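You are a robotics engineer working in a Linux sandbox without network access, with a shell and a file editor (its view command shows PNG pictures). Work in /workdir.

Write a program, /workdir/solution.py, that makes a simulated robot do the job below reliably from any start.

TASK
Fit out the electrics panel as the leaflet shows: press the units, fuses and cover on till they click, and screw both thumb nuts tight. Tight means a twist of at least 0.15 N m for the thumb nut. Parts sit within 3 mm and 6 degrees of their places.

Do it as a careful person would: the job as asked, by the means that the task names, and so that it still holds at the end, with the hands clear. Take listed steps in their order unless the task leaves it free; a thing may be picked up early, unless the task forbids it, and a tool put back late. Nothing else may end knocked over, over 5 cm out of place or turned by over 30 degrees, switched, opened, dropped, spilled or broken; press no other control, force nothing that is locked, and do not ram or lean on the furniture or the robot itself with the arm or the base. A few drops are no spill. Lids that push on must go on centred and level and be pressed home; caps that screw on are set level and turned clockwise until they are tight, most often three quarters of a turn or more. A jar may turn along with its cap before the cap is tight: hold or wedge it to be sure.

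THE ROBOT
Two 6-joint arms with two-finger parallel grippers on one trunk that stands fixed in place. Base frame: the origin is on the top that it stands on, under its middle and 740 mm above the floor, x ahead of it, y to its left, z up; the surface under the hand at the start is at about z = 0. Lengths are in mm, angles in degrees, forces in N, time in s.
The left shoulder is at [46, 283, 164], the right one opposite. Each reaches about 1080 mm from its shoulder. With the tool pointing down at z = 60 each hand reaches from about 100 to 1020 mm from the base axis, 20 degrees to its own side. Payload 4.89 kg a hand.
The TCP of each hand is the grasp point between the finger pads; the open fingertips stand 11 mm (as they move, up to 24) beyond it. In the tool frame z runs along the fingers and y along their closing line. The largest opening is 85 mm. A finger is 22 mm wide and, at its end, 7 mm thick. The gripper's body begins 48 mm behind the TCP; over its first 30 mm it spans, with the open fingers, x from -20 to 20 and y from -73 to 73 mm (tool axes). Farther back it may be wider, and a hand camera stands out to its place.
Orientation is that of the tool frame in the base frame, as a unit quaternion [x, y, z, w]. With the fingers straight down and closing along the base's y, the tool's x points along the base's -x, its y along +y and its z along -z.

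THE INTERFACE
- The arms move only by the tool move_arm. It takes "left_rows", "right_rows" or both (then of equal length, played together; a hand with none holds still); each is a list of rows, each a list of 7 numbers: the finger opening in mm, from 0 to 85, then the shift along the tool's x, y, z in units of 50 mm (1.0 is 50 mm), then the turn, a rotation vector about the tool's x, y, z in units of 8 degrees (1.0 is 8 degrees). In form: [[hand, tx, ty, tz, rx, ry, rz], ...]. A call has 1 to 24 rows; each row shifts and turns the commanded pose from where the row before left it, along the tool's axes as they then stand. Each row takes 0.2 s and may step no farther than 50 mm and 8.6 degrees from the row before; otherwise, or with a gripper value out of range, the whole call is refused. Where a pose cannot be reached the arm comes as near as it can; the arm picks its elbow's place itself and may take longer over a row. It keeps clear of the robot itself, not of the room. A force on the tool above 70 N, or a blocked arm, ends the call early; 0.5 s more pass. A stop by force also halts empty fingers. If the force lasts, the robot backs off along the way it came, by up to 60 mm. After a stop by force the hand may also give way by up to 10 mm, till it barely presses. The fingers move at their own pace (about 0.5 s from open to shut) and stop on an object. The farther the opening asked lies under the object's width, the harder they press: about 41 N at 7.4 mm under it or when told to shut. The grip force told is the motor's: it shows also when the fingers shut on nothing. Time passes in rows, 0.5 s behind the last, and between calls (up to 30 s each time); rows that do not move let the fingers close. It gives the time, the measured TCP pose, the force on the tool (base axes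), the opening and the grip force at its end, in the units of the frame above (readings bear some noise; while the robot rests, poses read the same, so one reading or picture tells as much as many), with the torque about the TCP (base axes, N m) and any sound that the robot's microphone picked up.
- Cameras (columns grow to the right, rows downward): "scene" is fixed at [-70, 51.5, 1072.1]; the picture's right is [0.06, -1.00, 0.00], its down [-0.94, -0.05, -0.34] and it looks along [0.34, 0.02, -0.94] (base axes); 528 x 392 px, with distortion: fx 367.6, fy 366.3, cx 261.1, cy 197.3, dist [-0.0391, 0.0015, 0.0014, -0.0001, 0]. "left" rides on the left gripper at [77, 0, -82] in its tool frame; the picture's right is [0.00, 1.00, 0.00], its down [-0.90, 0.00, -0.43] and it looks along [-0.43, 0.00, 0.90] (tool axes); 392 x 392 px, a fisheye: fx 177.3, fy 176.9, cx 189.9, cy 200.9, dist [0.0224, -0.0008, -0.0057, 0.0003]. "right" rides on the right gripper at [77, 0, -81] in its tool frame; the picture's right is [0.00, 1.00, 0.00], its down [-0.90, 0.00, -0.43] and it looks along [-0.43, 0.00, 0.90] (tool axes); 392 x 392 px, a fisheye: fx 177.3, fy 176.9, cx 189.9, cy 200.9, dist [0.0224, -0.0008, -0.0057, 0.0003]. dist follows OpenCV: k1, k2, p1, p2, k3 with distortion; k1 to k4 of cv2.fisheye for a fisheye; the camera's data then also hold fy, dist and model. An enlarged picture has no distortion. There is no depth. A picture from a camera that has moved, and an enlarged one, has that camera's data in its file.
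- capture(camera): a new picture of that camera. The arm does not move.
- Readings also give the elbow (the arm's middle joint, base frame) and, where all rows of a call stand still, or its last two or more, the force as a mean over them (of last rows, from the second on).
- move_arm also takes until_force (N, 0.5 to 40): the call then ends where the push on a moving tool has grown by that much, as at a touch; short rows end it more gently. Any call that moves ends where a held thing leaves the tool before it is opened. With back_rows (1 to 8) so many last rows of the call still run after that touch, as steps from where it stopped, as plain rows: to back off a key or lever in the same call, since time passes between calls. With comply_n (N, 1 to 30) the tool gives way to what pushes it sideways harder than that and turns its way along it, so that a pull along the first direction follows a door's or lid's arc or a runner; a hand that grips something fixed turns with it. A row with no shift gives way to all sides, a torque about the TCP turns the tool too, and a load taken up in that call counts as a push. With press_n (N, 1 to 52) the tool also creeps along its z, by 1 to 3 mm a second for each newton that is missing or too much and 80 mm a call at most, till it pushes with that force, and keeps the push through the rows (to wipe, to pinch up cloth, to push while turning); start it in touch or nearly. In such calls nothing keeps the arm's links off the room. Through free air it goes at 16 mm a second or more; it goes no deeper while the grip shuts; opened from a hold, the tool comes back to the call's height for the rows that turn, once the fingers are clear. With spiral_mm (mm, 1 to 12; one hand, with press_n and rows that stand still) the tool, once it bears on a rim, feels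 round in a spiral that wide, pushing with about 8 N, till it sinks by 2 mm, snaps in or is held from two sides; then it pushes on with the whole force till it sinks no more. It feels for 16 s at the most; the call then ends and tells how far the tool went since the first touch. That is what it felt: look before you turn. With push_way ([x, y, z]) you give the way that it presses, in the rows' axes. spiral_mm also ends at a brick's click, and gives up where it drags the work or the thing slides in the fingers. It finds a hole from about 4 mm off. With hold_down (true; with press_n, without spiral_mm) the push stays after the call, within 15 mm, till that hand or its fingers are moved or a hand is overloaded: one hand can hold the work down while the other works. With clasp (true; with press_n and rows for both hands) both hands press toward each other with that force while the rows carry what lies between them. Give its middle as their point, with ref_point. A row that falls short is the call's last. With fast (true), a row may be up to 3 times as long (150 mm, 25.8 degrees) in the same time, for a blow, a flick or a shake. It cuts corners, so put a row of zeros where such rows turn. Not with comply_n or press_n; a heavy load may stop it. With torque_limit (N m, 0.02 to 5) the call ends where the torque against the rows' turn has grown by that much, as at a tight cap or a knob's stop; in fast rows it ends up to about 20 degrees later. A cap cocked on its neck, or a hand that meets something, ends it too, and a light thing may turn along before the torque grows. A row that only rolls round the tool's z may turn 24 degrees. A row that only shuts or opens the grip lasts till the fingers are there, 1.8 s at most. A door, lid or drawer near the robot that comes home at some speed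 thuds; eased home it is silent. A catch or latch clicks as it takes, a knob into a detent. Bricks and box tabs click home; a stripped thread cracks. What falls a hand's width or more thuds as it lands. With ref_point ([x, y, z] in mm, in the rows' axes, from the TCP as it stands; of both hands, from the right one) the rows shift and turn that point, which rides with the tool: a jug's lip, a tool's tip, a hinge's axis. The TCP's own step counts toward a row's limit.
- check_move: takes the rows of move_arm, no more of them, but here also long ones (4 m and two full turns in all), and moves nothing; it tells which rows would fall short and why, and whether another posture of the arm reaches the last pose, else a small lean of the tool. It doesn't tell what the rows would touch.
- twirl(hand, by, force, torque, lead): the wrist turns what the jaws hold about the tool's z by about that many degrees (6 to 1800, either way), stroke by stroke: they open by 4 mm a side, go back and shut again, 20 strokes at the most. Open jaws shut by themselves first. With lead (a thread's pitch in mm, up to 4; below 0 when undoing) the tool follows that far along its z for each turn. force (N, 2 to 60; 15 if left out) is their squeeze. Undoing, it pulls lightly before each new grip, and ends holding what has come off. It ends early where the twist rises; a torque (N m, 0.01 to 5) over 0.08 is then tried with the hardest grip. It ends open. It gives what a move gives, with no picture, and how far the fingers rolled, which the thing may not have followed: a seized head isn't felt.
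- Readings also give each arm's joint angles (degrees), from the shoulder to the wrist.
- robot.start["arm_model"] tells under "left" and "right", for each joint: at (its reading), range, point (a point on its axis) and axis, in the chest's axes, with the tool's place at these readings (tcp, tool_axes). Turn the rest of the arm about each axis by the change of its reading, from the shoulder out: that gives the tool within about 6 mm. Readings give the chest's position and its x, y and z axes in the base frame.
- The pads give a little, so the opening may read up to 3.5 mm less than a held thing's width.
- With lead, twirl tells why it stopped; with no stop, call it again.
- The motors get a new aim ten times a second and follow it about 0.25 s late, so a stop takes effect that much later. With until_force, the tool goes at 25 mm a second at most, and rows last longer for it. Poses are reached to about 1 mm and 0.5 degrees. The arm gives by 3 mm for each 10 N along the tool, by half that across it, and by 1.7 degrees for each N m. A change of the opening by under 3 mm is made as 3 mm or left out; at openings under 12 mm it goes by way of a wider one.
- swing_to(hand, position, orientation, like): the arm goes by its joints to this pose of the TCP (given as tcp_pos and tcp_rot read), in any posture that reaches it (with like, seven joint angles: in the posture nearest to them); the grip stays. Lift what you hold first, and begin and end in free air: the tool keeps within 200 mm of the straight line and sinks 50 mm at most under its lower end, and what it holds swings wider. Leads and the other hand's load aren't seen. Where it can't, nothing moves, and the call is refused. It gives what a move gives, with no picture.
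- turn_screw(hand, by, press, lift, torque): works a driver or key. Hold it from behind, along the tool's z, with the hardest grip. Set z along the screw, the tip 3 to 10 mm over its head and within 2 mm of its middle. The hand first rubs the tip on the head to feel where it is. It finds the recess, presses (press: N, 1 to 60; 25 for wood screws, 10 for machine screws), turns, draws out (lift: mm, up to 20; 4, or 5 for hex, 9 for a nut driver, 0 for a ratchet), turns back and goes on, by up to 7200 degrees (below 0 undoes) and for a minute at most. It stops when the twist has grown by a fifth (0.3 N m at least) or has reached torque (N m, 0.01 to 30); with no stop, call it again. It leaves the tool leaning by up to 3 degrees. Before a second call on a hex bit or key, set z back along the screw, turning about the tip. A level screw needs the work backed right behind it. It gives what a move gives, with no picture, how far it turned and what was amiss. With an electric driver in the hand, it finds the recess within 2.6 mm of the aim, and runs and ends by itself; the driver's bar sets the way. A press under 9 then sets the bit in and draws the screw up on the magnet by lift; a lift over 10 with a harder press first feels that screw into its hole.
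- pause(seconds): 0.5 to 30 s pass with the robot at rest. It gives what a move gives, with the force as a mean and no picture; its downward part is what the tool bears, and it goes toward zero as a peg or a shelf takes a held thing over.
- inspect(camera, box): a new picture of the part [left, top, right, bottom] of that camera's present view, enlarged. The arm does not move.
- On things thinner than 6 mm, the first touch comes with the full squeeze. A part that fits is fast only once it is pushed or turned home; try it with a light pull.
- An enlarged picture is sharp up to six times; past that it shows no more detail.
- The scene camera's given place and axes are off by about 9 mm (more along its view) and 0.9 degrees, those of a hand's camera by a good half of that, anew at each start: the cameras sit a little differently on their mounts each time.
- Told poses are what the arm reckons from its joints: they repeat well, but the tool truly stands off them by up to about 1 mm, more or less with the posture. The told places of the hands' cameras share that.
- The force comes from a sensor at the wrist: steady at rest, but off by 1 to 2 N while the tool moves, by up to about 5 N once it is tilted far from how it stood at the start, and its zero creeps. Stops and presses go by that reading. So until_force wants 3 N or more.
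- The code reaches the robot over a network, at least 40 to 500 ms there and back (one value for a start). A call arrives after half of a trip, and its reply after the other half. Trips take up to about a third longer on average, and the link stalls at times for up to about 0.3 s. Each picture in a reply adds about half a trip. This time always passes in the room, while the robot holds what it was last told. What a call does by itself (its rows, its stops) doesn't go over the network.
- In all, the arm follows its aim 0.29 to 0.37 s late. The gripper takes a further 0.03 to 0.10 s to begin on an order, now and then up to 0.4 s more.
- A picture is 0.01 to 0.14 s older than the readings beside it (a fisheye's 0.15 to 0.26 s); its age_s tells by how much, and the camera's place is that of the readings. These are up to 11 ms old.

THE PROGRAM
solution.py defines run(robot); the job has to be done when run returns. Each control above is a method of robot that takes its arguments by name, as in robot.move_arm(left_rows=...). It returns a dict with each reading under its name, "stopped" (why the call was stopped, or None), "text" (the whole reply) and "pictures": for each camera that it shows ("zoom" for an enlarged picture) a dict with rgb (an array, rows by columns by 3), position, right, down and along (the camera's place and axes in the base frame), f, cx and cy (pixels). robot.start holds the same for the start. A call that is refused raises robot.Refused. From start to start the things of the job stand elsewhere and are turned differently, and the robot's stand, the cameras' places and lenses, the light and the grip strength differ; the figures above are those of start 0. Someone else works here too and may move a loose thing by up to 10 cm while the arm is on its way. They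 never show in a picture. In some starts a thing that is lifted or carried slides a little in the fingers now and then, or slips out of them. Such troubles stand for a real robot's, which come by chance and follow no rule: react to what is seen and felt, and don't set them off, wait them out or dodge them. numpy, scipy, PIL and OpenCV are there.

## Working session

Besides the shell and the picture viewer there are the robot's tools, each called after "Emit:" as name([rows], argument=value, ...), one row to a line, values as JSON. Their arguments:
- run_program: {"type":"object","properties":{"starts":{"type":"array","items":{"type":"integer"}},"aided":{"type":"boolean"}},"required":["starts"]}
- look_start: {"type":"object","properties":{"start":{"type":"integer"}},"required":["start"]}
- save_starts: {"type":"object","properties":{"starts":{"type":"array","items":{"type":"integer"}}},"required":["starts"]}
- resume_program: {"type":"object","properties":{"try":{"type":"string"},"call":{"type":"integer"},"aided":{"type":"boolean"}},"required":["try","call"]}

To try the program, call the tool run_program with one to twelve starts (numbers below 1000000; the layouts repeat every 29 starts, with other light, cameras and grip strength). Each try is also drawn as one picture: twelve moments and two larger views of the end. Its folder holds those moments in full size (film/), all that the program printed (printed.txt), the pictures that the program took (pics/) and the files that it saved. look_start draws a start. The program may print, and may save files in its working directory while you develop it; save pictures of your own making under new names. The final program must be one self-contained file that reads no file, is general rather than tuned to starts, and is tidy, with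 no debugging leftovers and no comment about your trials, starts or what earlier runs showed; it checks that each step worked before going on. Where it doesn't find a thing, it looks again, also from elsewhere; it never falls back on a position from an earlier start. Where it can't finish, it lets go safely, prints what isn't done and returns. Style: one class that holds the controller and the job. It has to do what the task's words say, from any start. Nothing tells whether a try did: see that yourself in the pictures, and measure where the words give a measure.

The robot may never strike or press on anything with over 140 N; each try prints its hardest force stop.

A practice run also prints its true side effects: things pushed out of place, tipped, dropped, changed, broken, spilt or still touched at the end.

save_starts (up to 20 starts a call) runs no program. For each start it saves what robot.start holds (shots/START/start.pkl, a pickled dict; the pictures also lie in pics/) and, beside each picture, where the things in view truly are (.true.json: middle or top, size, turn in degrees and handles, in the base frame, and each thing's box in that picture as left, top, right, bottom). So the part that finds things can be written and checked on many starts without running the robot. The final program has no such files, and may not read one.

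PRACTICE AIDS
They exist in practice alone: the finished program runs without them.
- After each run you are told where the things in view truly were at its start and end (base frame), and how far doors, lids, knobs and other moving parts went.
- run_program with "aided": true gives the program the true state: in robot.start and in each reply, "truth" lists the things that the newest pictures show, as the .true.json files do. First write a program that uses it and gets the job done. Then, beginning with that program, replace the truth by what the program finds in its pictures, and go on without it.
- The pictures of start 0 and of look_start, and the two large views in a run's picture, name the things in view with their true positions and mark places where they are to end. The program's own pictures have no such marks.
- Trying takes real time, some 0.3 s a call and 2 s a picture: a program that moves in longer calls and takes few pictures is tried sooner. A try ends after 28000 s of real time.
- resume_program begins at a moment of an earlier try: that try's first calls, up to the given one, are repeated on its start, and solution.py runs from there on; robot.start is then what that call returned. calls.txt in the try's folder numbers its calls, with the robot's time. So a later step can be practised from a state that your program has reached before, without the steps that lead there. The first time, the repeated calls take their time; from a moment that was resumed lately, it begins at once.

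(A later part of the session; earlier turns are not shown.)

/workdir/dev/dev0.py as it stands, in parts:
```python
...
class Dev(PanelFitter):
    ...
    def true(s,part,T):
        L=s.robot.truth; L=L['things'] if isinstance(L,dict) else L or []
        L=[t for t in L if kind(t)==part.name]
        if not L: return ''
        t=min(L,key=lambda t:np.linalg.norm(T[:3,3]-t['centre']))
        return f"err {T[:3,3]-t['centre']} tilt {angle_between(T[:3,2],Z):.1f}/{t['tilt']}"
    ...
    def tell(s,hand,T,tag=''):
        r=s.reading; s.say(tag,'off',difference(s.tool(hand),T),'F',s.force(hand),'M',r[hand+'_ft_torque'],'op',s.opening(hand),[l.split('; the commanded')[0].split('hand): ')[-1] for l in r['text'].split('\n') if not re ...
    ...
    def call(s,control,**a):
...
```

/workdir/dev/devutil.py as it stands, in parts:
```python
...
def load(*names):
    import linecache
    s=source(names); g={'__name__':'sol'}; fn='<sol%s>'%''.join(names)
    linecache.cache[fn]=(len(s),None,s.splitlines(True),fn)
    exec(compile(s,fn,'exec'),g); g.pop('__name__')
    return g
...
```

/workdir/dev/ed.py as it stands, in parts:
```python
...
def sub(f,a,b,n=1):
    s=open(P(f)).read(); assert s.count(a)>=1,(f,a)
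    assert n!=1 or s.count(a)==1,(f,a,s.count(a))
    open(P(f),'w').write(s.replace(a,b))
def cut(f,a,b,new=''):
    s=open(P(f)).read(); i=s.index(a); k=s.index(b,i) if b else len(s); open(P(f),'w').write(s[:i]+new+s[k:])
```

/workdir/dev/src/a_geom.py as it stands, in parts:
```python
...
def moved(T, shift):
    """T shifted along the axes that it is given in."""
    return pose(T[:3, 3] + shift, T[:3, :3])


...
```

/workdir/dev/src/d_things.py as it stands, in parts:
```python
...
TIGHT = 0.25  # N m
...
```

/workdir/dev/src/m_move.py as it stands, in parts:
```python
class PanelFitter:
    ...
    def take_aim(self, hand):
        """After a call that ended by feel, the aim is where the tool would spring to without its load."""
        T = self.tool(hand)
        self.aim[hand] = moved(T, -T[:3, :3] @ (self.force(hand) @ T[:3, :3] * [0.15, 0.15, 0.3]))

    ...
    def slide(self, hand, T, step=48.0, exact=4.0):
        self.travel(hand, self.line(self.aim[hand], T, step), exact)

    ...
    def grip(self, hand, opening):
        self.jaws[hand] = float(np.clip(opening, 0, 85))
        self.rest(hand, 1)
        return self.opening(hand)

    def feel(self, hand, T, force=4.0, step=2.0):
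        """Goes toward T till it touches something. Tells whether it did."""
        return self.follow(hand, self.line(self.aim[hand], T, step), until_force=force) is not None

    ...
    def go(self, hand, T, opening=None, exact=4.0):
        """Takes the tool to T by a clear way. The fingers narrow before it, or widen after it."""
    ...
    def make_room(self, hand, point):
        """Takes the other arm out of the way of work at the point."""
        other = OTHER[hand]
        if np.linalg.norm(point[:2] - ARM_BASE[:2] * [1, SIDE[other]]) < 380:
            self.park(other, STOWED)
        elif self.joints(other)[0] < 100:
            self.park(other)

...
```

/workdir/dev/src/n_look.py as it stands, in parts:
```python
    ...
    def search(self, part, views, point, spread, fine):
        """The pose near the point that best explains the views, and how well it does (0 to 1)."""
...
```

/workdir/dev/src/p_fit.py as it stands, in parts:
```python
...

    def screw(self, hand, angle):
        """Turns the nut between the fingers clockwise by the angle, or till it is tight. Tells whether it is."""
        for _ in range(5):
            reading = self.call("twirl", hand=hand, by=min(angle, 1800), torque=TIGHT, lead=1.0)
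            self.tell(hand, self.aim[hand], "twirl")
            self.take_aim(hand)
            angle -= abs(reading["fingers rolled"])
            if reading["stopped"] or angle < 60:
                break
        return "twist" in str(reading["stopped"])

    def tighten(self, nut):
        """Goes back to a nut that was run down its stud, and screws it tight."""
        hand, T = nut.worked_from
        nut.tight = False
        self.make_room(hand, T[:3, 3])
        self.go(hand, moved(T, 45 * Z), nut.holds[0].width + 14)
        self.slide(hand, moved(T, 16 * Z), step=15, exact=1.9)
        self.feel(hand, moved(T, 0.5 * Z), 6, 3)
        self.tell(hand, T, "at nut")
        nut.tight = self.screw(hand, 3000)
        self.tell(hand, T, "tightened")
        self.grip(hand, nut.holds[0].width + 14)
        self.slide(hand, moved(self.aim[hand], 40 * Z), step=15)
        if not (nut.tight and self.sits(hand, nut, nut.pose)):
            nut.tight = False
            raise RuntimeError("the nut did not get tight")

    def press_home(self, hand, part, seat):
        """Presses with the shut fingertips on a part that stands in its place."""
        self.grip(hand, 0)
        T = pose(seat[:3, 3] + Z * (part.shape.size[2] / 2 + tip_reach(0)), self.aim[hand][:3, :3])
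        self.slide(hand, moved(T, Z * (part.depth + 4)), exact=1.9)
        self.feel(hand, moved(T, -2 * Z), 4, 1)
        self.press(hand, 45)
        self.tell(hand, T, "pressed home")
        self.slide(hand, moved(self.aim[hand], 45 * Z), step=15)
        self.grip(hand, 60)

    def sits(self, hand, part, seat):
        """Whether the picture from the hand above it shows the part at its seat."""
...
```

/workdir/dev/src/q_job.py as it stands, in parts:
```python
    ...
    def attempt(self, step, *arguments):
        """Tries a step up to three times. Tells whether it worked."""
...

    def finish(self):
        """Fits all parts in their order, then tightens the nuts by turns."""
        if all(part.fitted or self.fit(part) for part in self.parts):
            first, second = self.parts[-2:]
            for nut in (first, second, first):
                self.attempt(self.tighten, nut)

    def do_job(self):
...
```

```bash
cd /workdir/dev; cat src/b_edge.py src/c_arm.py src/f_grasp.py
```

```text
# ----------------------------------------------------------------------------
# Fitting shapes to the edges in pictures. A view is an enlarged picture with
# its camera's pose, its lens and the solids that may hide something in it.
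# ----------------------------------------------------------------------------


def project(view, points):
    v = (points - view.camera[:3, 3]) @ view.camera[:3, :3]
    return view.centre + view.f * v[..., :2] / np.maximum(v[..., 2:], 1.0)


def sample(image, uv):
    """The image at the pixel positions uv (rows x columns x 2)."""
    return cv2.remap(image, uv.astype(np.float32), None, cv2.INTER_LINEAR, borderMode=cv2.BORDER_REPLICATE)


def in_picture(view, uv, border=4):
    return np.all((uv > border) & (uv < np.array(view.rgb.shape[1::-1]) - 1 - border), -1)


def tone(view, blur):
    """The picture, blurred, on a scale that evens out edges in bright and in dark places."""
    if blur not in view.tones:
        view.tones[blur] = np.log(cv2.GaussianBlur(view.rgb.astype(np.float32), (0, 0), blur) + 25)
    return view.tones[blur]


def freshness(view, uv):
    """How far the edges at these pixels count: in a view that was compared with an earlier one, only new ones do."""
    return 1.0 if view.fresh is None else sample(view.fresh, uv)


def visible_edges(model, T, view):
    """The edge points of the model at T that the view shows, and how their pixels move with them."""
    e, eye = model.edges, apply(inverse(T), view.camera[:3, 3])
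    rays = unit(eye - e.points)
    trust, rim = edge_trust(e, rays)
    keep = np.flatnonzero(trust)
    rim, middle = rim[keep], unit(e.n1[keep] + e.n2[keep])
    across = unit(np.cross(e.ways[keep], rays[keep]))
    across *= np.where(np.sum(across * middle, 1) < 0, -1.0, 1.0)[:, None]
    points = e.points[keep] + e.rounding[keep, None] * np.where(rim[:, None], across, middle)
    world = apply(T, points)
    uv = project(view, world)
    seen = in_picture(view, uv) & ~hidden(points, eye, model.solids)
    seen[seen] = ~hidden(world[seen], view.camera[:3, 3], view.screens, 0.5)
    keep, rim, world, uv, across = keep[seen], rim[seen], world[seen], uv[seen], across[seen] @ T[:3, :3].T
    along = unit(project(view, world + 0.1 * e.ways[keep] @ T[:3, :3].T) - uv)
    normal = along[:, ::-1] * [1, -1]
    normal *= np.where(np.sum(normal * (project(view, world + 0.1 * across) - uv), 1) < 0, -1.0, 1.0)[:, None]
    depth = (world - view.camera[:3, 3]) @ view.camera[:3, 2]
    slope = np.c_[normal, -np.sum(normal * (uv - view.centre), 1) / view.f] @ view.camera[:3, :3].T
    return Record(index=keep, rim=rim, world=world, uv=uv, along=along, normal=normal, slope=slope,
                  scale=view.f / depth, trust=trust[keep])


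def match_edges(model, T, view, reach):
    """Adds to the visible edges how far (mm) the picture's nearest edge lies from each, and how clear it is."""
    m = visible_edges(model, T, view)
    m.offset = m.clear = np.zeros(len(m.uv))
    if not len(m.uv):
        return m
    half = 12
    pitch = max(0.6, reach * np.median(m.scale) / half)
    blur = 0.8 if pitch < 1.1 else 1.4 if pitch < 2.2 else 2.4
    steps = np.arange(-half - 2, half + 3) * pitch
    line = m.uv[:, None] + steps[:, None] * m.normal[:, None]
    lanes = [sample(tone(view, blur), line + side * 2 * blur * m.along[:, None]) for side in (-1, 0, 1)]
    profile = sum(lanes) / 3
    rise = np.linalg.norm(profile[:, 2:] - profile[:, :-2], axis=2) / (2 * pitch)
    drift = np.linalg.norm(lanes[2] - lanes[0], axis=2)[:, 1:-1] / (4 * blur)
    strength = np.maximum(rise - drift, 0) * blur
    clear = strength ** 2 / (strength ** 2 + 0.025 ** 2) * freshness(view, line[:, 1:-1])
    peak = (rise[:, 1:-1] >= rise[:, :-2]) & (rise[:, 1:-1] >= rise[:, 2:])
    near = np.exp(-2 * (steps[2:-2] / (reach * m.scale[:, None])) ** 2)
    merit = peak * near * clear[:, 1:-1] * strength[:, 1:-1] ** 0.3
    best, rows = merit.argmax(1), np.arange(len(m.uv))
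    a, b, c = (rise[rows, best + i] for i in range(3))
    fraction = np.clip(0.5 * (a - c) / np.minimum(a - 2 * b + c, -1e-9), -0.5, 0.5)
    m.offset = (steps[best + 2] + fraction * pitch) / m.scale
    m.clear = clear[rows, best + 1] * (merit[rows, best] > 0)
    return m


def edge_rows(m, centre):
    """How the matched offsets change with a step (shift, and turn about the centre) of the model."""
    return np.c_[m.slope, np.radians(np.cross(m.world - centre, m.slope))]


def edge_weights(m, residual, width):
    return m.trust * m.clear / (1 + (residual / width) ** 2) ** 2


def fit_edges(model, T, views, reaches, play=0.4, slack=(10,) * 6, axes=np.eye(3), guess=None):
    """Moves the model from T, or from a better guess, onto the edges in the views. Each view may be off by about the play (mm).

    The slack tells how far T may be off, in shifts along and turns about the axes.
    Returns the pose and the share of its outline that the views bear out.
    """
    start, T, shifts = T, T if guess is None else guess, np.zeros((len(views), 3))
    axes = np.kron(np.eye(2), axes)
    hold = np.diag(np.r_[np.zeros(6), np.full(shifts.size, 1 / play ** 2)])
    hold[:6, :6] = axes @ np.diag(1 / np.square(slack)) @ axes.T
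    for reach in reaches:
        matches = [match_edges(model, moved(T, shift), view, reach) for view, shift in zip(views, shifts)]
        m = Record(**{key: np.concatenate([vars(one)[key] for one in matches])
                      for key in ("offset", "clear", "trust", "rim")})
        rows = np.vstack([np.c_[edge_rows(one, T[:3, 3]), np.kron(which, one.slope)]
                          for one, which in zip(matches, np.eye(len(views)))])
        strain, step = np.r_[difference(T, start), shifts.ravel()], np.zeros(len(hold))
        for width in (reach / 1.5, reach / 2.5, reach / 3.5):
            weighted = rows.T * edge_weights(m, m.offset - rows @ step, width) * 3 / reach ** 2
            step = np.linalg.solve(weighted @ rows + hold, weighted @ m.offset - hold @ strain)
        T, shifts = nudged(T, step[:6]), shifts + step[6:].reshape(-1, 3)
    borne = m.clear / (1 + ((m.offset - rows @ step) / (0.4 * reach)) ** 2)
    return T, np.sum(borne * m.trust) / (np.sum(m.trust) + 3)


# ----------------------------------------------------------------------------
# The robot's build. The right arm is the mirror image of the left one.
# ----------------------------------------------------------------------------

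HANDS = ("left", "right")
OTHER = {"left": "right", "right": "left"}
SIDE = {"left": 1.0, "right": -1.0}
ARM_BASE = np.array([60.0, 420.0, 163.9])
UPPER_ARM, FOREARM, WRIST_ASIDE, WRIST_AHEAD, HAND_LENGTH = 425.0, 392.0, 134.0, 100.0, 242.0
JOINT_RANGE = np.array([[-166, 166], [-90, 108], [14, 160], [-62, 269], [12, 166], [-171, 171]], float)
JOINT_SWING = np.array([12.0, 12.0, 8.0, 5.0, 4.0, 3.0])  # mm that a degree of each joint moves the hand
FIXED_BALLS, TRUNK_BALLS, WRIST_BALLS = 7, 16, 32  # where base and shoulder end, the upper arm ends, the wrist begins
LEAST_REACH = 120.0  # with the wrist nearer to the base's axis the arm may flip over
TRAVEL_HEIGHT = 135.0  # clears any loose thing, wherever it may have been moved
NO_BALLS = np.zeros((0, 4))
RESTING = np.array([-32.0, -15.0, 105.0, 90.0, 90.0, 0.0])
STOWED = np.array([122.0, -15.0, 50.0, 35.0, 90.0, 60.0])
ROOM = [box("mat", (3000, 3000), (-50, 0)), box("light", (3000, 100), (0, 2000), (0, 950)),
        box("light", (100, 3000), (0, 2000), (435, 0))]  # from the panel's middle
UNSEEN = [box("dark", (800, 1400), (0, 160), (600, 0)), box("dark", (500, 1000), (0, 275), (750, 0))]
STAND = ([drum("dark", 112, (0, 60), sides=12), drum("dark", 90, (60, 85), sides=12),
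          box("dark", (224, 56), (82, 105), (-38, 0)), box("dark", (170, 140), (780, 950), (-120, 0))]
         + placed([drum("dark", 40, (0, 760), sides=8)], frame((8, 0, 100), (-0.28, 0, 1), X))
         + [solid("dark", rings, ARM_BASE[:2] * [1, s], 16) for s in (1, -1)
            for rings in ([(0, 154, 154), (20, 154, 154), (60, 124, 124)], [(0, 124, 124), (235, 124, 124)])])
GUARDED = [solid("dark", [(z, 2 * r, 2 * r) for z, r in rings], ARM_BASE[:2] * [1, s], 32) for s in (1, -1)
           for rings in ([(0, 86), (25, 96), (55, 102), (85, 98), (120, 86)], [(0, 84), (235, 84)])]  # barred to the hands


def arm_links(hand, joints):
    """For rows of joint angles: the tool's poses, and the arm's links as (start, end, radius, number of balls)."""
    q1, q2, q3, q4, q5, q6 = np.radians(np.atleast_2d(joints)).T[..., None]
    s = SIDE[hand]
    base = ARM_BASE * [1, s, 1] + 0 * q1
    out, aside = np.cos(q1) * X - s * np.sin(q1) * Y, -np.sin(q1) * X - s * np.cos(q1) * Y
    elbow = base + UPPER_ARM * (np.sin(q2) * out + np.cos(q2) * Z)
    wrist1 = elbow + FOREARM * (np.sin(q2 + q3) * out + np.cos(q2 + q3) * Z)
    pitch = q2 + q3 - q4
    ahead, up = np.cos(pitch) * out - np.sin(pitch) * Z, np.sin(pitch) * out + np.cos(pitch) * Z
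    wrist2 = wrist1 + WRIST_ASIDE * aside
    wrist3 = wrist2 + WRIST_AHEAD * ahead
    z = np.cos(q5) * aside - np.sin(q5) * up
    x = s * np.sin(q6) * np.cross(z, ahead) - np.cos(q6) * ahead
    tools = np.tile(np.eye(4), (len(z), 1, 1))
    tools[:, :3] = np.stack([x, np.cross(z, x), z, wrist3 + HAND_LENGTH * z], -1)
    links = [(base - 150 * Z, base + 15 * Z, 68, 4), (base + 70 * aside, base + 150 * aside, 66, 3),
             (base + 138 * aside, elbow + 138 * aside, 52, 9), (elbow, elbow + 150 * aside, 66, 4),
             (elbow, wrist1, 50, 9), (wrist1 - 10 * aside, wrist1 + 60 * aside, 64, 3),
             (wrist2 - 15 * ahead, wrist2 + 50 * ahead, 56, 3), (wrist3 - 20 * z, wrist3 + 100 * z, 48, 4)]
    return tools, links


def wrist_reach(joints):
    _, q2, q3, q4, _, _ = np.radians(joints).T
    return UPPER_ARM * np.sin(q2) + FOREARM * np.sin(q2 + q3) + WRIST_AHEAD * np.cos(q2 + q3 - q4)


def solve_arm(hand, T):
    """The joint angles that put the tool at T, elbow up; None if there are none within their ranges."""
    mirror = np.array([1, SIDE[hand], 1])
    x, z = T[:3, 0] * mirror, T[:3, 2] * mirror
    wrist3 = T[:3, 3] * mirror - HAND_LENGTH * z - ARM_BASE
    radius = np.hypot(*wrist3[:2])
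    if radius < np.hypot(WRIST_ASIDE, LEAST_REACH):
        return None
    bearing = np.arctan2(wrist3[1], wrist3[0]) + np.arcsin(WRIST_ASIDE / radius)
    out, aside = np.array([np.cos(bearing), np.sin(bearing), 0]), np.array([np.sin(bearing), -np.cos(bearing), 0])
    q5 = np.arccos(np.clip(z @ aside, -0.9999, 0.9999))
    up = (np.cos(q5) * aside - z) / np.sin(q5)
    pitch = np.arctan2(up @ out, up[2])
    ahead = np.cos(pitch) * out - np.sin(pitch) * Z
    wrist1 = wrist3 - WRIST_AHEAD * ahead
    u, v = wrist1 @ out, wrist1[2]
    bend = (u * u + v * v - UPPER_ARM ** 2 - FOREARM ** 2) / (2 * UPPER_ARM * FOREARM)
    if abs(bend) > 1:
        return None
    q3 = np.arccos(bend)
    q2 = np.arctan2(u, v) - np.arctan2(FOREARM * np.sin(q3), UPPER_ARM + FOREARM * bend)
    q6 = np.arctan2(x @ np.cross(z, ahead), -x @ ahead)
    middle = JOINT_RANGE.mean(1)
    q = (np.degrees([-bearing, q2, q3, q2 + q3 - pitch, q5, q6]) - middle + 180) % 360 - 180 + middle
    return q if np.all((q >= JOINT_RANGE[:, 0]) & (q <= JOINT_RANGE[:, 1])) else None


def tip_reach(opening):
    """How far the fingertips stand beyond the TCP; they move on an arc."""
    return np.sqrt(57.15 ** 2 - (opening / 2 - 4.93) ** 2) - 32.75


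def beam(start, end, width, thickness, pieces):
    """A link of the gripper between two points (y, z) of the tool frame, in pieces for closer tests."""
    a, b = np.r_[0, start], np.r_[0, end]
    cuts = np.linspace(-thickness / 2, np.linalg.norm(b - a) + thickness / 2, pieces + 1)
    return placed([box("dark", (width, thickness), z) for z in zip(cuts, cuts[1:])], frame(a, b - a, X))


@functools.cache
def gripper(opening):
    """The solids of a hand in its tool frame: two pads, their carriers, the links, and four for body and camera."""
    inner, tip = opening / 2, tip_reach(opening)
    pivot = np.array([inner + 7.5, tip - 44.5])
    swing = np.radians(46) * (1 - opening / 85)
    knuckle = np.array([30.6 + 32 * np.cos(swing - 0.13), -84 + 32 * np.sin(swing - 0.13)])
    solids = [box("light", (22, 7.4), (tip - 37.5, tip), (0, s * (inner + 3.7))) for s in (1, -1)]
    solids += [box("dark", (16, 8), (tip - 40, tip - 7), (0, s * (inner + 10.5))) for s in (1, -1)]
    for s in (1, -1):
        heel = (pivot + [18, -6.5]) * [s, 1]
        solids += (beam(pivot * [s, 1], heel, 28, 12, 1) + beam((13.2 * s, -78), pivot * [s, 1], 39, 12, 2)
                   + beam(heel, knuckle * [s, 1], 28, 13, 3))
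    return solids + [solid("dark", [(-100, 75, 85), (-63, 36, 62)]), drum("dark", 84, (-200, -100), sides=12),
                     box("dark", (18, 35), (-128, -82), (-45, 0)), box("dark", (66, 30), (-122, -80), (68, 0))]


@functools.cache
def fingers(opening, width):
    """The solids of a hand whose pads fill the room that they sweep in shutting to the width."""
    span, tip = (opening - width) / 2 + 7.4, tip_reach(width)
    return [box("light", (22, span), (tip - 37.5, tip), (0, s * (width + span) / 2)) for s in (1, -1)] + gripper(opening)[2:]


def pad_shape(opening):
    """The two pads as they look: a light plate under dark rubber, rounded at the tip."""
    inner, tip = opening / 2 + 0.1, tip_reach(opening)
    return shape([solid(colour, [(tip - back, width, b - a) for back, width in ((37.5, 22), (4.7, 22), (1.4, 19.2), (0, 12.6))],
                        (0, s * (inner + (a + b) / 2)))
                  for s in (1, -1) for colour, a, b in (("dark", 0, 1.45), ("light", 1.45, 6.6))], step=1)


def hand_balls(opening):
    """Balls (x, y, z, radius) that wrap a hand."""
    inner, tip = opening / 2, tip_reach(opening)
    fingers = [(0, s * y, z, r) for s in (1, -1)
               for y, z, r in [(inner + 6, tip - 10, 16), (inner + 15, tip - 40, 24), (inner / 2 + 30, -70, 28)]]
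    return np.array(fingers + [(0, 0, -100, 48), (-45, 0, -98, 34), (82, 0, -98, 30), (50, 0, -115, 25)])


def arm_balls(hand, joints, extra):
    """For rows of joint angles: the middles and the radii of balls that wrap the arm and the extra ones on its tool."""
    tools, links = arm_links(hand, joints)
    middles = [np.linspace(start, end, count, axis=1) for start, end, _, count in links]
    middles.append(extra[:, :3] @ tools[:, :3, :3].transpose(0, 2, 1) + tools[:, None, :3, 3])
    return np.concatenate(middles, 1), np.concatenate([np.full(count, r) for *_, r, count in links] + [extra[:, 3]])


def shaded(points, eye, middles, radii):
    """Which points the balls hide from the eye."""
    rays = points - eye
    shares = np.clip(rays @ (middles - eye).T / np.sum(rays ** 2, 1)[:, None], 0, 1)
    return (np.linalg.norm(eye + shares[..., None] * rays[:, None] - middles, axis=2) < radii).any(1)


def camera_pose(picture):
    return frame(picture["position"], picture["along"], picture["right"])


def fisheye_window(lens, ray, radius):
    """The part of a fisheye's picture that shows a ball at the end of the ray, kept to what can be enlarged."""
    angle, half = np.arctan2(np.hypot(*ray[:2]), ray[2]), max(0.09, np.arctan(radius / np.linalg.norm(ray)))
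    middle = unit(ray[:2]) * angle * (1 + sum(k * angle ** (2 * i + 2) for i, k in enumerate(lens["dist"])))
    for _ in range(60):
        corner = np.abs(middle) + half
        if corner.max() > 1.03 or np.tan(min(np.hypot(*corner), 1.5)) * unit(corner).max() > 2.05:
            middle = middle * 0.97
    corners = (middle + [[-half], [half]]) * lens["f"] + [lens["cx"], lens["cy"]]
    return corners.clip(0, len(lens["rgb"])).round().astype(int).ravel().tolist()


# ----------------------------------------------------------------------------
# Ways to hold a part. A grasp is the tool's pose in the part's frame.
# ----------------------------------------------------------------------------

HALF_TURN = pose(rotation=turn(Z * 180))
RELEASE = 6.0  # how much wider than a part the fingers open to let go of it


def face_of(part, hold):
    """A grid over the face that a pad may press on, in the plane through the part's middle."""
    up = hold.low + (np.arange(16) + 0.5) / 16 * (hold.high - hold.low) - part.shape.size[2] / 2
    across = ((np.arange(21) + 0.5) / 21 - 0.5) * (hold.breadth or 8)
    return up[:, None, None] * Z + across[:, None] * np.cross(Z, hold.axis)


def firmness(part, hold, tools):
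    """How well these grasps hold: more for a large patch under the pads, less for one beside the part's middle."""
    inside = np.einsum("nij,abj->nabi", np.linalg.inv(tools)[:, :3], np.insert(face_of(part, hold), 3, 1, axis=2))
    aside = inside[..., 0]
    under = (np.abs(aside) < 11) & (inside[..., 2] < tip_reach(hold.width))
    if not hold.breadth:
        under &= under.all(2, keepdims=True)
    area = under.mean((1, 2)) * (hold.high - hold.low) * (hold.breadth or 8)
    lever = np.sum(aside * under, (1, 2)) / (under.sum((1, 2)) + 1e-9) + np.einsum("ni,ni->n", tools[:, :3, 0], tools[:, :3, 3])
    return np.where(area > 14, 0.5 * np.log(area.clip(1, 400) / 400) - np.abs(lever) / 25, -np.inf)


def grasps_of(part, hold, way, centred=False):
    """Grasps by a pair of faces with the fingers along the way, at all depths and places that hold."""
    R = frame((0, 0, 0), way, np.cross(hold.axis, way))[:3, :3]
    aside, _, along = (face_of(part, hold).reshape(-1, 3) @ R).T
    bites = [bite for bite in np.geomspace(3.5, 28, 14) if bite < np.ptp(along) + 6]
    places = [0] if centred else aside.mean() + np.linspace(-1, 1, 15) * min(np.ptp(aside) / 2 + 8, 35)
    tools = np.array([pose(R @ (s, 0, along.min() + bite - tip_reach(hold.width)), R) for bite in bites for s in places])
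    worth = firmness(part, hold, tools) - 0.5 * np.maximum(5 - np.repeat(bites, len(places)), 0)
    return Record(hold=hold, tools=tools[worth > -np.inf], worth=worth[worth > -np.inf])


def can_fit_by(part, hold, grasps, slack=0.0):
    """Which grasps come from above, near the part's middle, and no deeper than its place allows."""
    nut, tips = part.name == "thumb nut", grasps[:, :3, 3] + grasps[:, :3, 2] * tip_reach(hold.width)
    lean, off = angle_between(grasps[:, :3, 2], -Z), np.linalg.norm((tips - 5 * grasps[:, :3, 2])[:, :2], axis=1)
    bite = part.shape.size[2] / 2 - tips[:, 2] + 8 * np.sin(np.radians(lean))
    return (lean < (6 if nut else 20)) & (off < (1.5 if nut else 8) + slack / 2) & (bite < hold.deepest + slack)


def holds_of(part, axis, count):
    """The part's pairs of faces; of a round one, that many from this axis on."""
    if part.holds[0].breadth:
        return part.holds
    return [Record(**{**vars(part.holds[0]), "axis": turn(Z * 180 * i / count) @ axis}) for i in range(count)]


def top_grasps(part, axis):
    """The grasps from above by which a part can be fitted."""
    groups = [grasps_of(part, hold, -Z, centred=True) for hold in holds_of(part, axis, 2)]
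    return [Record(hold=g.hold, tools=g.tools[fine], worth=g.worth[fine])
            for g in groups for fine in [can_fit_by(part, g.hold, g.tools)] if fine.any()]


def room_beside(hold, tools, other):
    """The gaps between fingers that hold a part at each of the tools and those that come for it by the other grasps."""
    mine, theirs = gripper(hold.width)[:4], fingers(other.hold.width + 10, other.hold.width)[:4]
    poses = np.linalg.inv(tools)[:, None] @ other.tools
    crossing = angle_between(poses[..., :3, 2], Z) < 55
    return np.where(crossing, -np.inf, separation(theirs, poses.reshape(-1, 4, 4), mine).reshape(crossing.shape))


def handover_worth(gap):
    return np.where(gap > 0.6, 0.35 * np.log(gap.clip(0.1, 4) / 4), -np.inf)


def onward_worth(part, hold, tools):
    """How well the other hand could take the part from above out of each of these grasps."""
    return np.max([(other.worth + handover_worth(room_beside(hold, tools, other))).max(1) for other in top_grasps(part, hold.axis)], 0)
```

```bash
cd /workdir/dev; cat src/e_regions.py | cut -c1-200
```

```text
# ----------------------------------------------------------------------------
# Finding shapes by their colours. A sight is a view whose pixels tell, for each
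# colour, how much they speak for (+1) or against (-1) a surface of that colour.
# ----------------------------------------------------------------------------

COLOUR_WEIGHTS = np.float32([  # for each of the COLOURS, the weights of the terms in colour_terms
    (6.6, 7.1, 13.8, -1.9, -19.5, -3.3, 12.9, 0.2, 19.8, 1.4, 2.4, -0.2, -0.8, 2.9, 4.9, -1.1),
    (4.4, 6.1, -3.3, -1.3, -14.6, 3.2, 5.4, 7.8, -9.8, 0.8, 7.7, 4.1, -0.7, -1.0, 4.1, 2.2),
    (-0.5, -0.9, 14.5, -1.3, 7.8, 0.1, 0.4, 4.3, 8.1, -4.4, 1.9, 5.6, -0.1, -2.2, -6.4, 0.6),
    (-1.5, 5.9, 10.2, 0.2, 7.1, -1.1, 4.3, 5.4, 4.8, 3.1, 2.5, 1.9, -0.1, -0.7, -1.5, 0.8),
    (-2.5, -1.6, -2.3, 5.3, 0.8, -1.8, 8.6, -21.0, 2.8, 2.2, -5.9, -2.1, 0.6, 2.8, -0.4, 1.8),
    (-4.2, -3.7, -9.8, 0.5, 4.7, 2.6, -6.8, 1.7, 3.6, -2.7, -6.6, -3.8, 1.8, -2.6, -2.4, 1.3),
    (-3.3, -7.7, -1.8, -2.0, 7.8, 3.0, 5.7, 7.2, 2.9, -3.8, -0.8, 3.6, -0.3, -1.7, 2.1, 1.7),
    (2.2, -18.7, -4.4, -1.0, -1.5, -2.5, -9.1, -15.7, -6.4, -3.4, -1.7, -0.4, -0.7, 7.2, 3.1, -5.1),
    (-1.3, 13.5, -17.0, 1.5, 7.4, -0.1, -21.4, 10.2, -25.7, 6.9, 0.6, -8.5, 0.3, -4.6, -3.6, -2.2)])
GROUND = [COLOURS.index("mat"), COLOURS.index("wood")]
WARM = [COLOURS.index("orange"), COLOURS.index("yellow")]  # these look alike where they shine and so are pale
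GROUND_CHROMA = np.array([(-0.21, -0.15), (0.18, -0.26)])


def chroma(rgb):
    """Two numbers for the colour, whatever the brightness, and one for the brightness."""
    logs = np.log(rgb.astype(np.float32) + 12)
    return logs @ np.float32([[1, 0, 1 / 3], [-1, -1, 1 / 3], [0, 1, 1 / 3]])


def colour_cast(views):
    """How the colours of the mat and the board differ in these pictures from those under white light."""
    pixels = np.vstack([chroma(view.rgb[::6, ::6]).reshape(-1, 3)[:, :2] for view in views])
    cast = np.zeros(2)
    for width in (0.12, 0.09, 0.07, 0.06, 0.06):
        misses = pixels[:, None] - GROUND_CHROMA - cast
        weights = np.exp(-np.sum(misses ** 2, 2) / (2 * width ** 2))
        cast += np.einsum("ij,ijk->k", weights, misses) / weights.sum()
    return cast


def colour_terms(view, cast):
    """For each pixel: terms made of its colour, its brightness and that of the ground round it."""
    c = chroma(cv2.GaussianBlur(view.rgb, (0, 0), 0.8)) - np.float32([*cast, 4.7])
    few = c[::8, ::8]
    ground = np.exp(-np.sum((few[..., None, :2] - GROUND_CHROMA) ** 2, -1) / (2 * 0.06 ** 2))
    sums = np.dstack([(ground * (few[..., 2:] - [-0.15, 0.15])).sum(-1), ground.sum(-1)])
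    sums = cv2.GaussianBlur(sums, (0, 0), 8) + 0.2 * sums.mean((0, 1)) + [0, 1e-3]
    lit = cv2.resize(np.float32(sums[..., 0] / sums[..., 1]), c.shape[1::-1])
    u, v, b = np.moveaxis(c, -1, 0)
    s, d = np.hypot(u, v), b - lit
    return np.dstack([np.ones_like(u), u, v, b, s, d, u * u, u * v, v * v, u * b, v * b, s * b, b * b, u * d, v * d, d * d])


def evidence(view, cast):
    if "evidence" not in view.tones:
        terms = colour_terms(view, cast)
        shares = softmax(terms @ COLOUR_WEIGHTS.T, -1)
        shares[..., WARM] += shares[..., WARM[::-1]] * (terms[..., 4:5] < 0.35)
        ground = shares[..., GROUND].sum(-1, keepdims=True)
        odds = np.log((shares + 0.02) / (ground + 0.3 * (1 - ground - shares).clip(0) + 0.02))
        view.tones["evidence"] = np.ascontiguousarray((odds / 3).clip(-1, 1).transpose(2, 0, 1)[:GROUND[0]])
    return view.tones["evidence"]


def silhouette(view, solids):
    """Which pixels the solids cover, as far as they are wholly before the camera."""
    mask = np.zeros(view.rgb.shape[:2], np.uint8)
    for corners in (s.corners.reshape(-1, 3) for s in solids):
        if apply(inverse(view.camera), corners)[:, 2].min() > 20:
            cv2.fillConvexPoly(mask, cv2.convexHull(project(view, corners).astype(np.int32)), 1)
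    return mask > 0


def rays_to_height(view, pixels, height):
    """The points at that height which the pixels show."""
    rays = np.insert((pixels - view.centre) / view.f, 2, 1, axis=-1) @ view.camera[:3, :3].T
    return view.camera[:3, 3] + rays * (height - view.camera[2, 3]) / rays[..., 2:]


def steepness(view):
    return np.sqrt(sum(np.sum(cv2.Sobel(tone(view, 0.8), cv2.CV_32F, *order) ** 2, 2) for order in ((1, 0), (0, 1)))) / 8


def dotted(view, points, width):
    """Which pixels lie round the points, within the width (mm)."""
    mask, uv = np.zeros(view.rgb.shape[:2], np.uint8), project(view, points)
    for u, v in uv[in_picture(view, uv, -8)].round().astype(int):
        cv2.circle(mask, (int(u), int(v)), round(width * view.f / view.camera[2, 3] * 1.2), 1, -1)
    return mask > 0


def changes(view, before, cast, parts):
    """The view, in which only those colours and edges count that are not the parts' and have come since the earlier view."""
    pixels = np.stack(np.meshgrid(*map(np.arange, view.rgb.shape[1::-1])), -1).astype(float)
    uv = project(before, rays_to_height(view, pixels, PANEL_TOP))
    now, then = evidence(view, cast), np.array([cv2.dilate(sample(one, uv), np.ones((5, 5))) for one in evidence(before, cast)])
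    steep = steepness(view)
    fresh = (2 - 2.6 * cv2.dilate(sample(steepness(before), uv), np.ones((3, 3))) / (steep + 0.004)).clip(0, 1)
    for part in sorted(parts, key=lambda part: apply(part.pose, part.shape.hull)[:, 2].max()):
        skin, solids, m = part.shape.skin, placed(part.shape.solids, part.pose), visible_edges(part.shape, part.pose, view)
        for colour in set(skin.colours):
            then[colour, dotted(view, apply(part.pose, skin.points[skin.colours == colour]), 3.5)] = 1
        printed = silhouette(view, [s for s in solids if s.colour == "light"])
        fresh[silhouette(view, solids)], fresh[printed], then[COLOURS.index("dark"), printed] = 1, 0, 0.5
        ticks = np.linspace(-2, 2, 5)[:, None, None] * part.shape.edges.ways[m.index] @ part.pose[:3, :3].T
        fresh[dotted(view, (m.world + ticks).reshape(-1, 3), 1.4)] = 0
    edges = cv2.GaussianBlur(fresh * steep ** 4 / (steep ** 4 + 0.03 ** 4), (0, 0), 3)
    maps = np.minimum(now, 0) + np.maximum((now - then) / 2, 1.5 * edges * now).clip(0, 1)
    before.tones.clear()
    return Record(**{**vars(view), "tones": {"evidence": maps}, "fresh": fresh})


def alike(one, other):
    """Whether two colours may be taken for each other."""
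    return one == other or {one, other} == {"dark", "light"}


def sight(view, cast, point, radius, blur, solids, size=96):
    """The evidence round the point, blurred by so many mm. What the robot or the solids hide counts for nothing,
    nor does their colour where they lie behind."""
    eye = view.camera[:3, 3]
    distance = np.linalg.norm(point - eye)
    camera = frame(eye, point - eye, view.camera[:3, 0])
    grid = np.stack(np.meshgrid(*[np.linspace(-radius, radius, size)] * 2), -1)
    plane = point + grid @ camera[:3, :2].T
    uv = project(view, plane)
    some = plane[1::3, 1::3].reshape(-1, 3)
    blind = hidden(some, eye, view.screens, 2.0) | shaded(some, eye, *view.arms)
    known = np.ones((GROUND[0], len(some)), bool)
    for s in solids:
        if gaps(eye + np.linspace(0, 1.8, 25)[:, None] * (point - eye), [s]).min() < 1.5 * radius + 20:
            front = hidden(some, eye, [s], 1.0)
            blind |= front
            if COLOURS.index(s.colour) < len(known) and view.fresh is None:
                known[COLOURS.index(s.colour)] &= ~hidden(eye + 1.8 * (some - eye), eye, [s], 1.0)

    def full(mask):
        return mask.reshape(size // 3, -1).repeat(3, 0).repeat(3, 1)

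    shown = in_picture(view, uv, 1) & ~full(blind)
    shown[[0, -1]] = shown[:, [0, -1]] = False
    maps = [sample(plain, uv) * shown for plain in evidence(view, cast)]
    sigma = blur * size / (2 * radius)
    maps = [cv2.GaussianBlur(np.where(full(sure), one, np.minimum(one, 0)), (0, 0), sigma) for one, sure in zip(maps, known)]
    shades = sample(tone(view, max(0.8, 0.7 * radius / size * view.f / distance)), uv)
    du, dv = (cv2.Sobel(shades, cv2.CV_32F, *order) / 8 for order in ((1, 0), (0, 1)))
    streaks = np.dstack([np.sum(dv * dv - du * du, 2), -2 * np.sum(du * dv, 2)])
    streaks *= (shown * freshness(view, uv) / (np.sum(du * du + dv * dv, 2) + 0.07 ** 2))[..., None]
    return Record(f=distance * (size - 1) / (2 * radius), size=size, camera=camera, distance=distance,
                  streaks=cv2.GaussianBlur(streaks, (0, 0), sigma) * np.hypot(sigma, 1), maps=np.vstack(maps), shown=shown[size // 3:-size // 3, size // 3:-size // 3].mean())


def seen_in(s, poses, points):
    """The poses in the sight's frame, the direction toward its eye in theirs, and the points' pixels and nearness."""
    A = np.float32(inverse(s.camera) @ poses)
    v = A[:, :3, :3] @ points.T + A[:, :3, 3:]
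    toward = unit(-np.einsum("mij,mi->mj", A[:, :3, :3], v.mean(2))).astype(np.float32)
    near = 1 / np.maximum(v[:, 2], 1)
    u, w = ((v[:, i] * near * np.float32(s.f) + np.float32(s.size - 1) / 2).clip(0, s.size - 1) for i in (0, 1))
    return A, toward, u, w, near


def coverage(skin, poses, sights):
    """For each pose: the evidence summed over the shape as the sights show it, and the shape's area in them."""
    total = np.zeros((2, len(poses)))
    for s in sights:
        _, toward, u, w, near = seen_in(s, poses, skin.points)
        areas = np.maximum(toward @ skin.facing.T, 0) * skin.seen[(toward @ DIRECTIONS.T).argmax(1)] * near ** 2
        found = cv2.remap(s.maps, u, w + np.float32(skin.colours * s.size), cv2.INTER_LINEAR)
        total += np.array([np.sum(areas * found, 1), areas.sum(1)]) * s.distance ** 2
    return total


def likeness(sketch, poses, sights):
    """For each pose: how well the streaks in the sights run along the shape's edges (1 at best)."""
    total = np.zeros(len(poses))
    for s in sights:
        A, toward, u, w, _ = seen_in(s, poses, sketch.points)
        du, dw = np.moveaxis(A[:, :2, :3] @ sketch.ways.T, 1, 0)
        found = cv2.remap(s.streaks, u, w, cv2.INTER_LINEAR)
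        along = (found[..., 0] * (du * du - dw * dw) + found[..., 1] * 2 * du * dw) / (du * du + dw * dw + 1e-6)
        lengths = sketch.lengths[(toward @ DIRECTIONS.T).argmax(1)]
        total += np.sum(lengths * along.clip(-0.3, 1), 1) / (0.7 * lengths.sum(1) + 0.3 * sketch.usual)
    return total / len(sights)


def jittered(poses, spread, random):
    steps = random.normal(size=(len(poses), 6)) * spread * random.uniform(0.2, 1.2, (len(poses), 1))
    result = poses.copy()
    result[:, :3, :3] = turn(steps[:, 3:]) @ poses[:, :3, :3]
    result[:, :3, 3] += steps[:, :3]
    return result


def climb(merit, poses, spread, counts, random, tries=6):
    """Improves ever fewer of the best poses by ever smaller random steps. Returns them, the best first."""
    merits = merit(poses)
    for count, scale in zip(counts, np.geomspace(1, 0.25, len(counts))):
        best = np.argsort(-merits)[:count]
        poses, merits = poses[best], merits[best]
        trials = jittered(poses.repeat(tries, 0), np.multiply(spread, scale), random)
        gains = merit(trials).reshape(-1, tries)
        better = gains.max(1) > merits
        poses[better] = trials.reshape(-1, tries, 4, 4)[better, gains.argmax(1)[better]]
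        merits = np.maximum(merits, gains.max(1))
    return poses[np.argsort(-merits)], -np.sort(-merits)
```

```bash
cd /workdir/dev; for r in /workdir/runs/04[2356]_* /workdir/runs/05[23]_*; do [ -f $r/log.txt ] && echo -n "$(basename $r): " && python - $r <<'EOF'
import sys,re
out=[];cur=[]
for l in open(sys.argv[1]+'/log.txt'):
    if '] at nut' in l: cur=[]; out.append(cur)
    elif '] twirl' in l and out:
        m=re.search(r"rolled: ([-\d.]+)', 'strokes: (\d+)",l); s=re.search(r"stopped: (.{12})",l)
        cur.append(f"{float(m[1]):.0f}/{m[2]}{'' if not s else 'T' if 'twist' in s[1] else '?'}")
print(' | '.join('+'.join(c) for c in out))
EOF
done; grep -h "twirl" /workdir/runs/052_start7/log.txt | tail -4 | cut -c100-420
```

```text
043_start13: 623/6T | 560/5T | 0/2T
043_start14: 663/8T | 555/5T | 0/2T
043_start16: 651/7T | 561/7T | 0/2T
043_start19: 648/7T | 597/5T | 192/5T
043_start2: 
043_start21: 648/6T | 565/8T | 484/8+0/2T
043_start25: 662/6T | 560/5T | 0/2T
043_start7: 760/6? | 41/2T | 1060/7+180/2? | 1060/7+360/3? | 1060/7+720/5+0/0? | 63/2T
045_start10: 663/6T | 554/5T | 0/2T
045_start11: 
045_start15: 
045_start17: 
045_start18: 
045_start3: 
045_start6: 
045_start9: 
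046_start11: 
046_start15: 
046_start17: 
046_start18: 658/6T | 561/5T | 5/2T
046_start20: 
046_start22: 
046_start6: 
046_start9: 
052_start11: 670/7T | 571/5T | 11/2T
052_start15: 658/6T | 577/6T | 0/2T
052_start17: 671/7T | 528/7T | 143/6T
052_start2: 666/6T | 561/7T | 0/2T
052_start6: 659/6T | 564/5T | 0/2T
052_start7: 720/7+0/2T | 476/9? | 40/2T | 182/6T
052_start9: 650/6T | 541/5T | 0/2T
053_start49: 651/6T | 613/7T | 1/2T
053_start51: 662/7T | 541/7T | 0/2T
053_start52: 647/6T | 575/6T | 0/2T
053_start53: 632/6T | 540/7T | 151/5T
053_start55: 669/6T | 537/7T | 0/2T
053_start56: 660/6T | 551/7T | 26/2T
053_start57: 646/6T | 566/6T | 0/2T
4.8 ['fingers rolled: 0.0', 'strokes: 2', 'stopped: the twist at the wrist rose to the torque asked for']
, 0.0] op 34.8 ['fingers rolled: 476.0', 'strokes: 9', 'stopped: it turns too hard, or the strokes slip, at about 0.23 N m']
4.8 ['fingers rolled: 40.0', 'strokes: 2', 'stopped: the twist at the wrist rose to the torque asked for']
1] op 34.8 ['fingers rolled: 182.0', 'strokes: 6', 'stopped: the twist at the wrist rose to the torque asked for']
```

```bash
cd /workdir/dev; python - <<'EOF'
from ed import *
cut('p_fit','    def screw(self, hand, angle):','    def press_home(','''    def screw(self, hand, angle):
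        """Turns the nut between the fingers clockwise by the angle, or till it is tight.
        Tells whether it is, and how far the fingers rolled."""
        rolled = 0.0
        for _ in range(5):
            reading = self.call("twirl", hand=hand, by=min(angle - rolled, 1800), torque=TIGHT, lead=1.0)
            self.tell(hand, self.aim[hand], "twirl")
            self.take_aim(hand)
            rolled += abs(reading["fingers rolled"])
            if reading["stopped"] or angle - rolled < 60:
                break
        return "twist" in str(reading["stopped"]), rolled

    def tighten(self, nut, other):
        """Goes back to a nut that was run down its stud, and screws it tight. If that may have moved the bar,
        the other nut has to be tried again."""
        hand, T = nut.worked_from
        self.make_room(hand, T[:3, 3])
        self.go(hand, moved(T, 45 * Z), nut.holds[0].width + 14)
        self.slide(hand, moved(T, 16 * Z), step=15, exact=1.9)
        self.feel(hand, moved(T, 0.5 * Z), 6, 3)
        self.tell(hand, T, "at nut")
        tight, rolled = self.screw(hand, 3000)
        other.tight &= rolled < 60
        self.tell(hand, T, "tightened")
        self.grip(hand, nut.holds[0].width + 14)
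        self.slide(hand, moved(self.aim[hand], 40 * Z), step=15)
        nut.tight = tight and self.sits(hand, nut, nut.pose)
        if not nut.tight:
            raise RuntimeError("the nut did not get tight")

''')
sub('q_job','''            first, second = self.parts[-2:]
            for nut in (first, second, first):
                self.attempt(self.tighten, nut)
''','''            for nut, other in 4 * list(itertools.permutations(self.parts[-2:])):
                if not nut.tight:
                    self.attempt(self.tighten, nut, other)
''') if 'def finish' in open('src/q_job.py').read() else print('?')
EOF
grep -n "def screw" -A3 src/p_fit.py | head -5; grep -n "def finish" -A7 src/*.py; cat ed.py
sed -i 's|return f"err {T\[:3,3\]-t\[.centre.\]} tilt {angle_between(T\[:3,2\],Z):.1f}/{t\[.tilt.\]}"|return f"err {T[:3,3]-t[\x27centre\x27]} tilt {angle_between(T[:3,2],Z):.1f}/{t[\x27tilt\x27]}"+(str([(round(t[\x27centre\x27][1]),t[\x27centre\x27][2],t.get(\x27turn\x27)) for t in L]) if part.name=="thumb nut" and part.entered else "")|' dev0.py; grep -n '"err ' dev0.py; python -c "
import json,glob
d=json.load(open(glob.glob('/workdir/shots/0/pics/*scene.true.json')[0])); d=d['things'] if isinstance(d,dict) else d
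print([t for t in d if 'nut' in str(t.get('name'))][:1])"
```

```text
82:    def screw(self, hand, angle):
83-        """Turns the nut between the fingers clockwise by the angle, or till it is tight.
84-        Tells whether it is, and how far the fingers rolled."""
85-        rolled = 0.0
src/q_job.py:56:    def finish(self):
src/q_job.py-57-        """Fits all parts in their order, then tightens the nuts by turns."""
src/q_job.py-58-        if all(part.fitted or self.fit(part) for part in self.parts):
src/q_job.py-59-            for nut, other in 4 * list(itertools.permutations(self.parts[-2:])):
src/q_job.py-60-                if not nut.tight:
src/q_job.py-61-                    self.attempt(self.tighten, nut, other)
src/q_job.py-62-
src/q_job.py-63-    def do_job(self):
def P(f): return '/workdir/dev/src/'+f+('' if f.endswith('.py') else '.py')
def sub(f,a,b,n=1):
    s=open(P(f)).read(); assert s.count(a)>=1,(f,a)
    assert n!=1 or s.count(a)==1,(f,a,s.count(a))
    open(P(f),'w').write(s.replace(a,b))
def cut(f,a,b,new=''):
    s=open(P(f)).read(); i=s.index(a); k=s.index(b,i) if b else len(s); open(P(f),'w').write(s[:i]+new+s[k:])
14:        return f"err {T[:3,3]-t['centre']} tilt {angle_between(T[:3,2],Z):.1f}/{t['tilt']}"+(str([(round(t['centre'][1]),t['centre'][2],t.get('turn')) for t in L]) if part.name=="thumb nut" and part.entered else "")
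[{'name': 'thumb nut', 'centre': [171.0, 259.0, 7.0], 'size': [23.0, 23.0, 14.0], 'yaw': 170.0, 'tilt': 0, 'foot_top_z': [0.0, 14.0], 'box': [200, 244, 209, 252]}]
```

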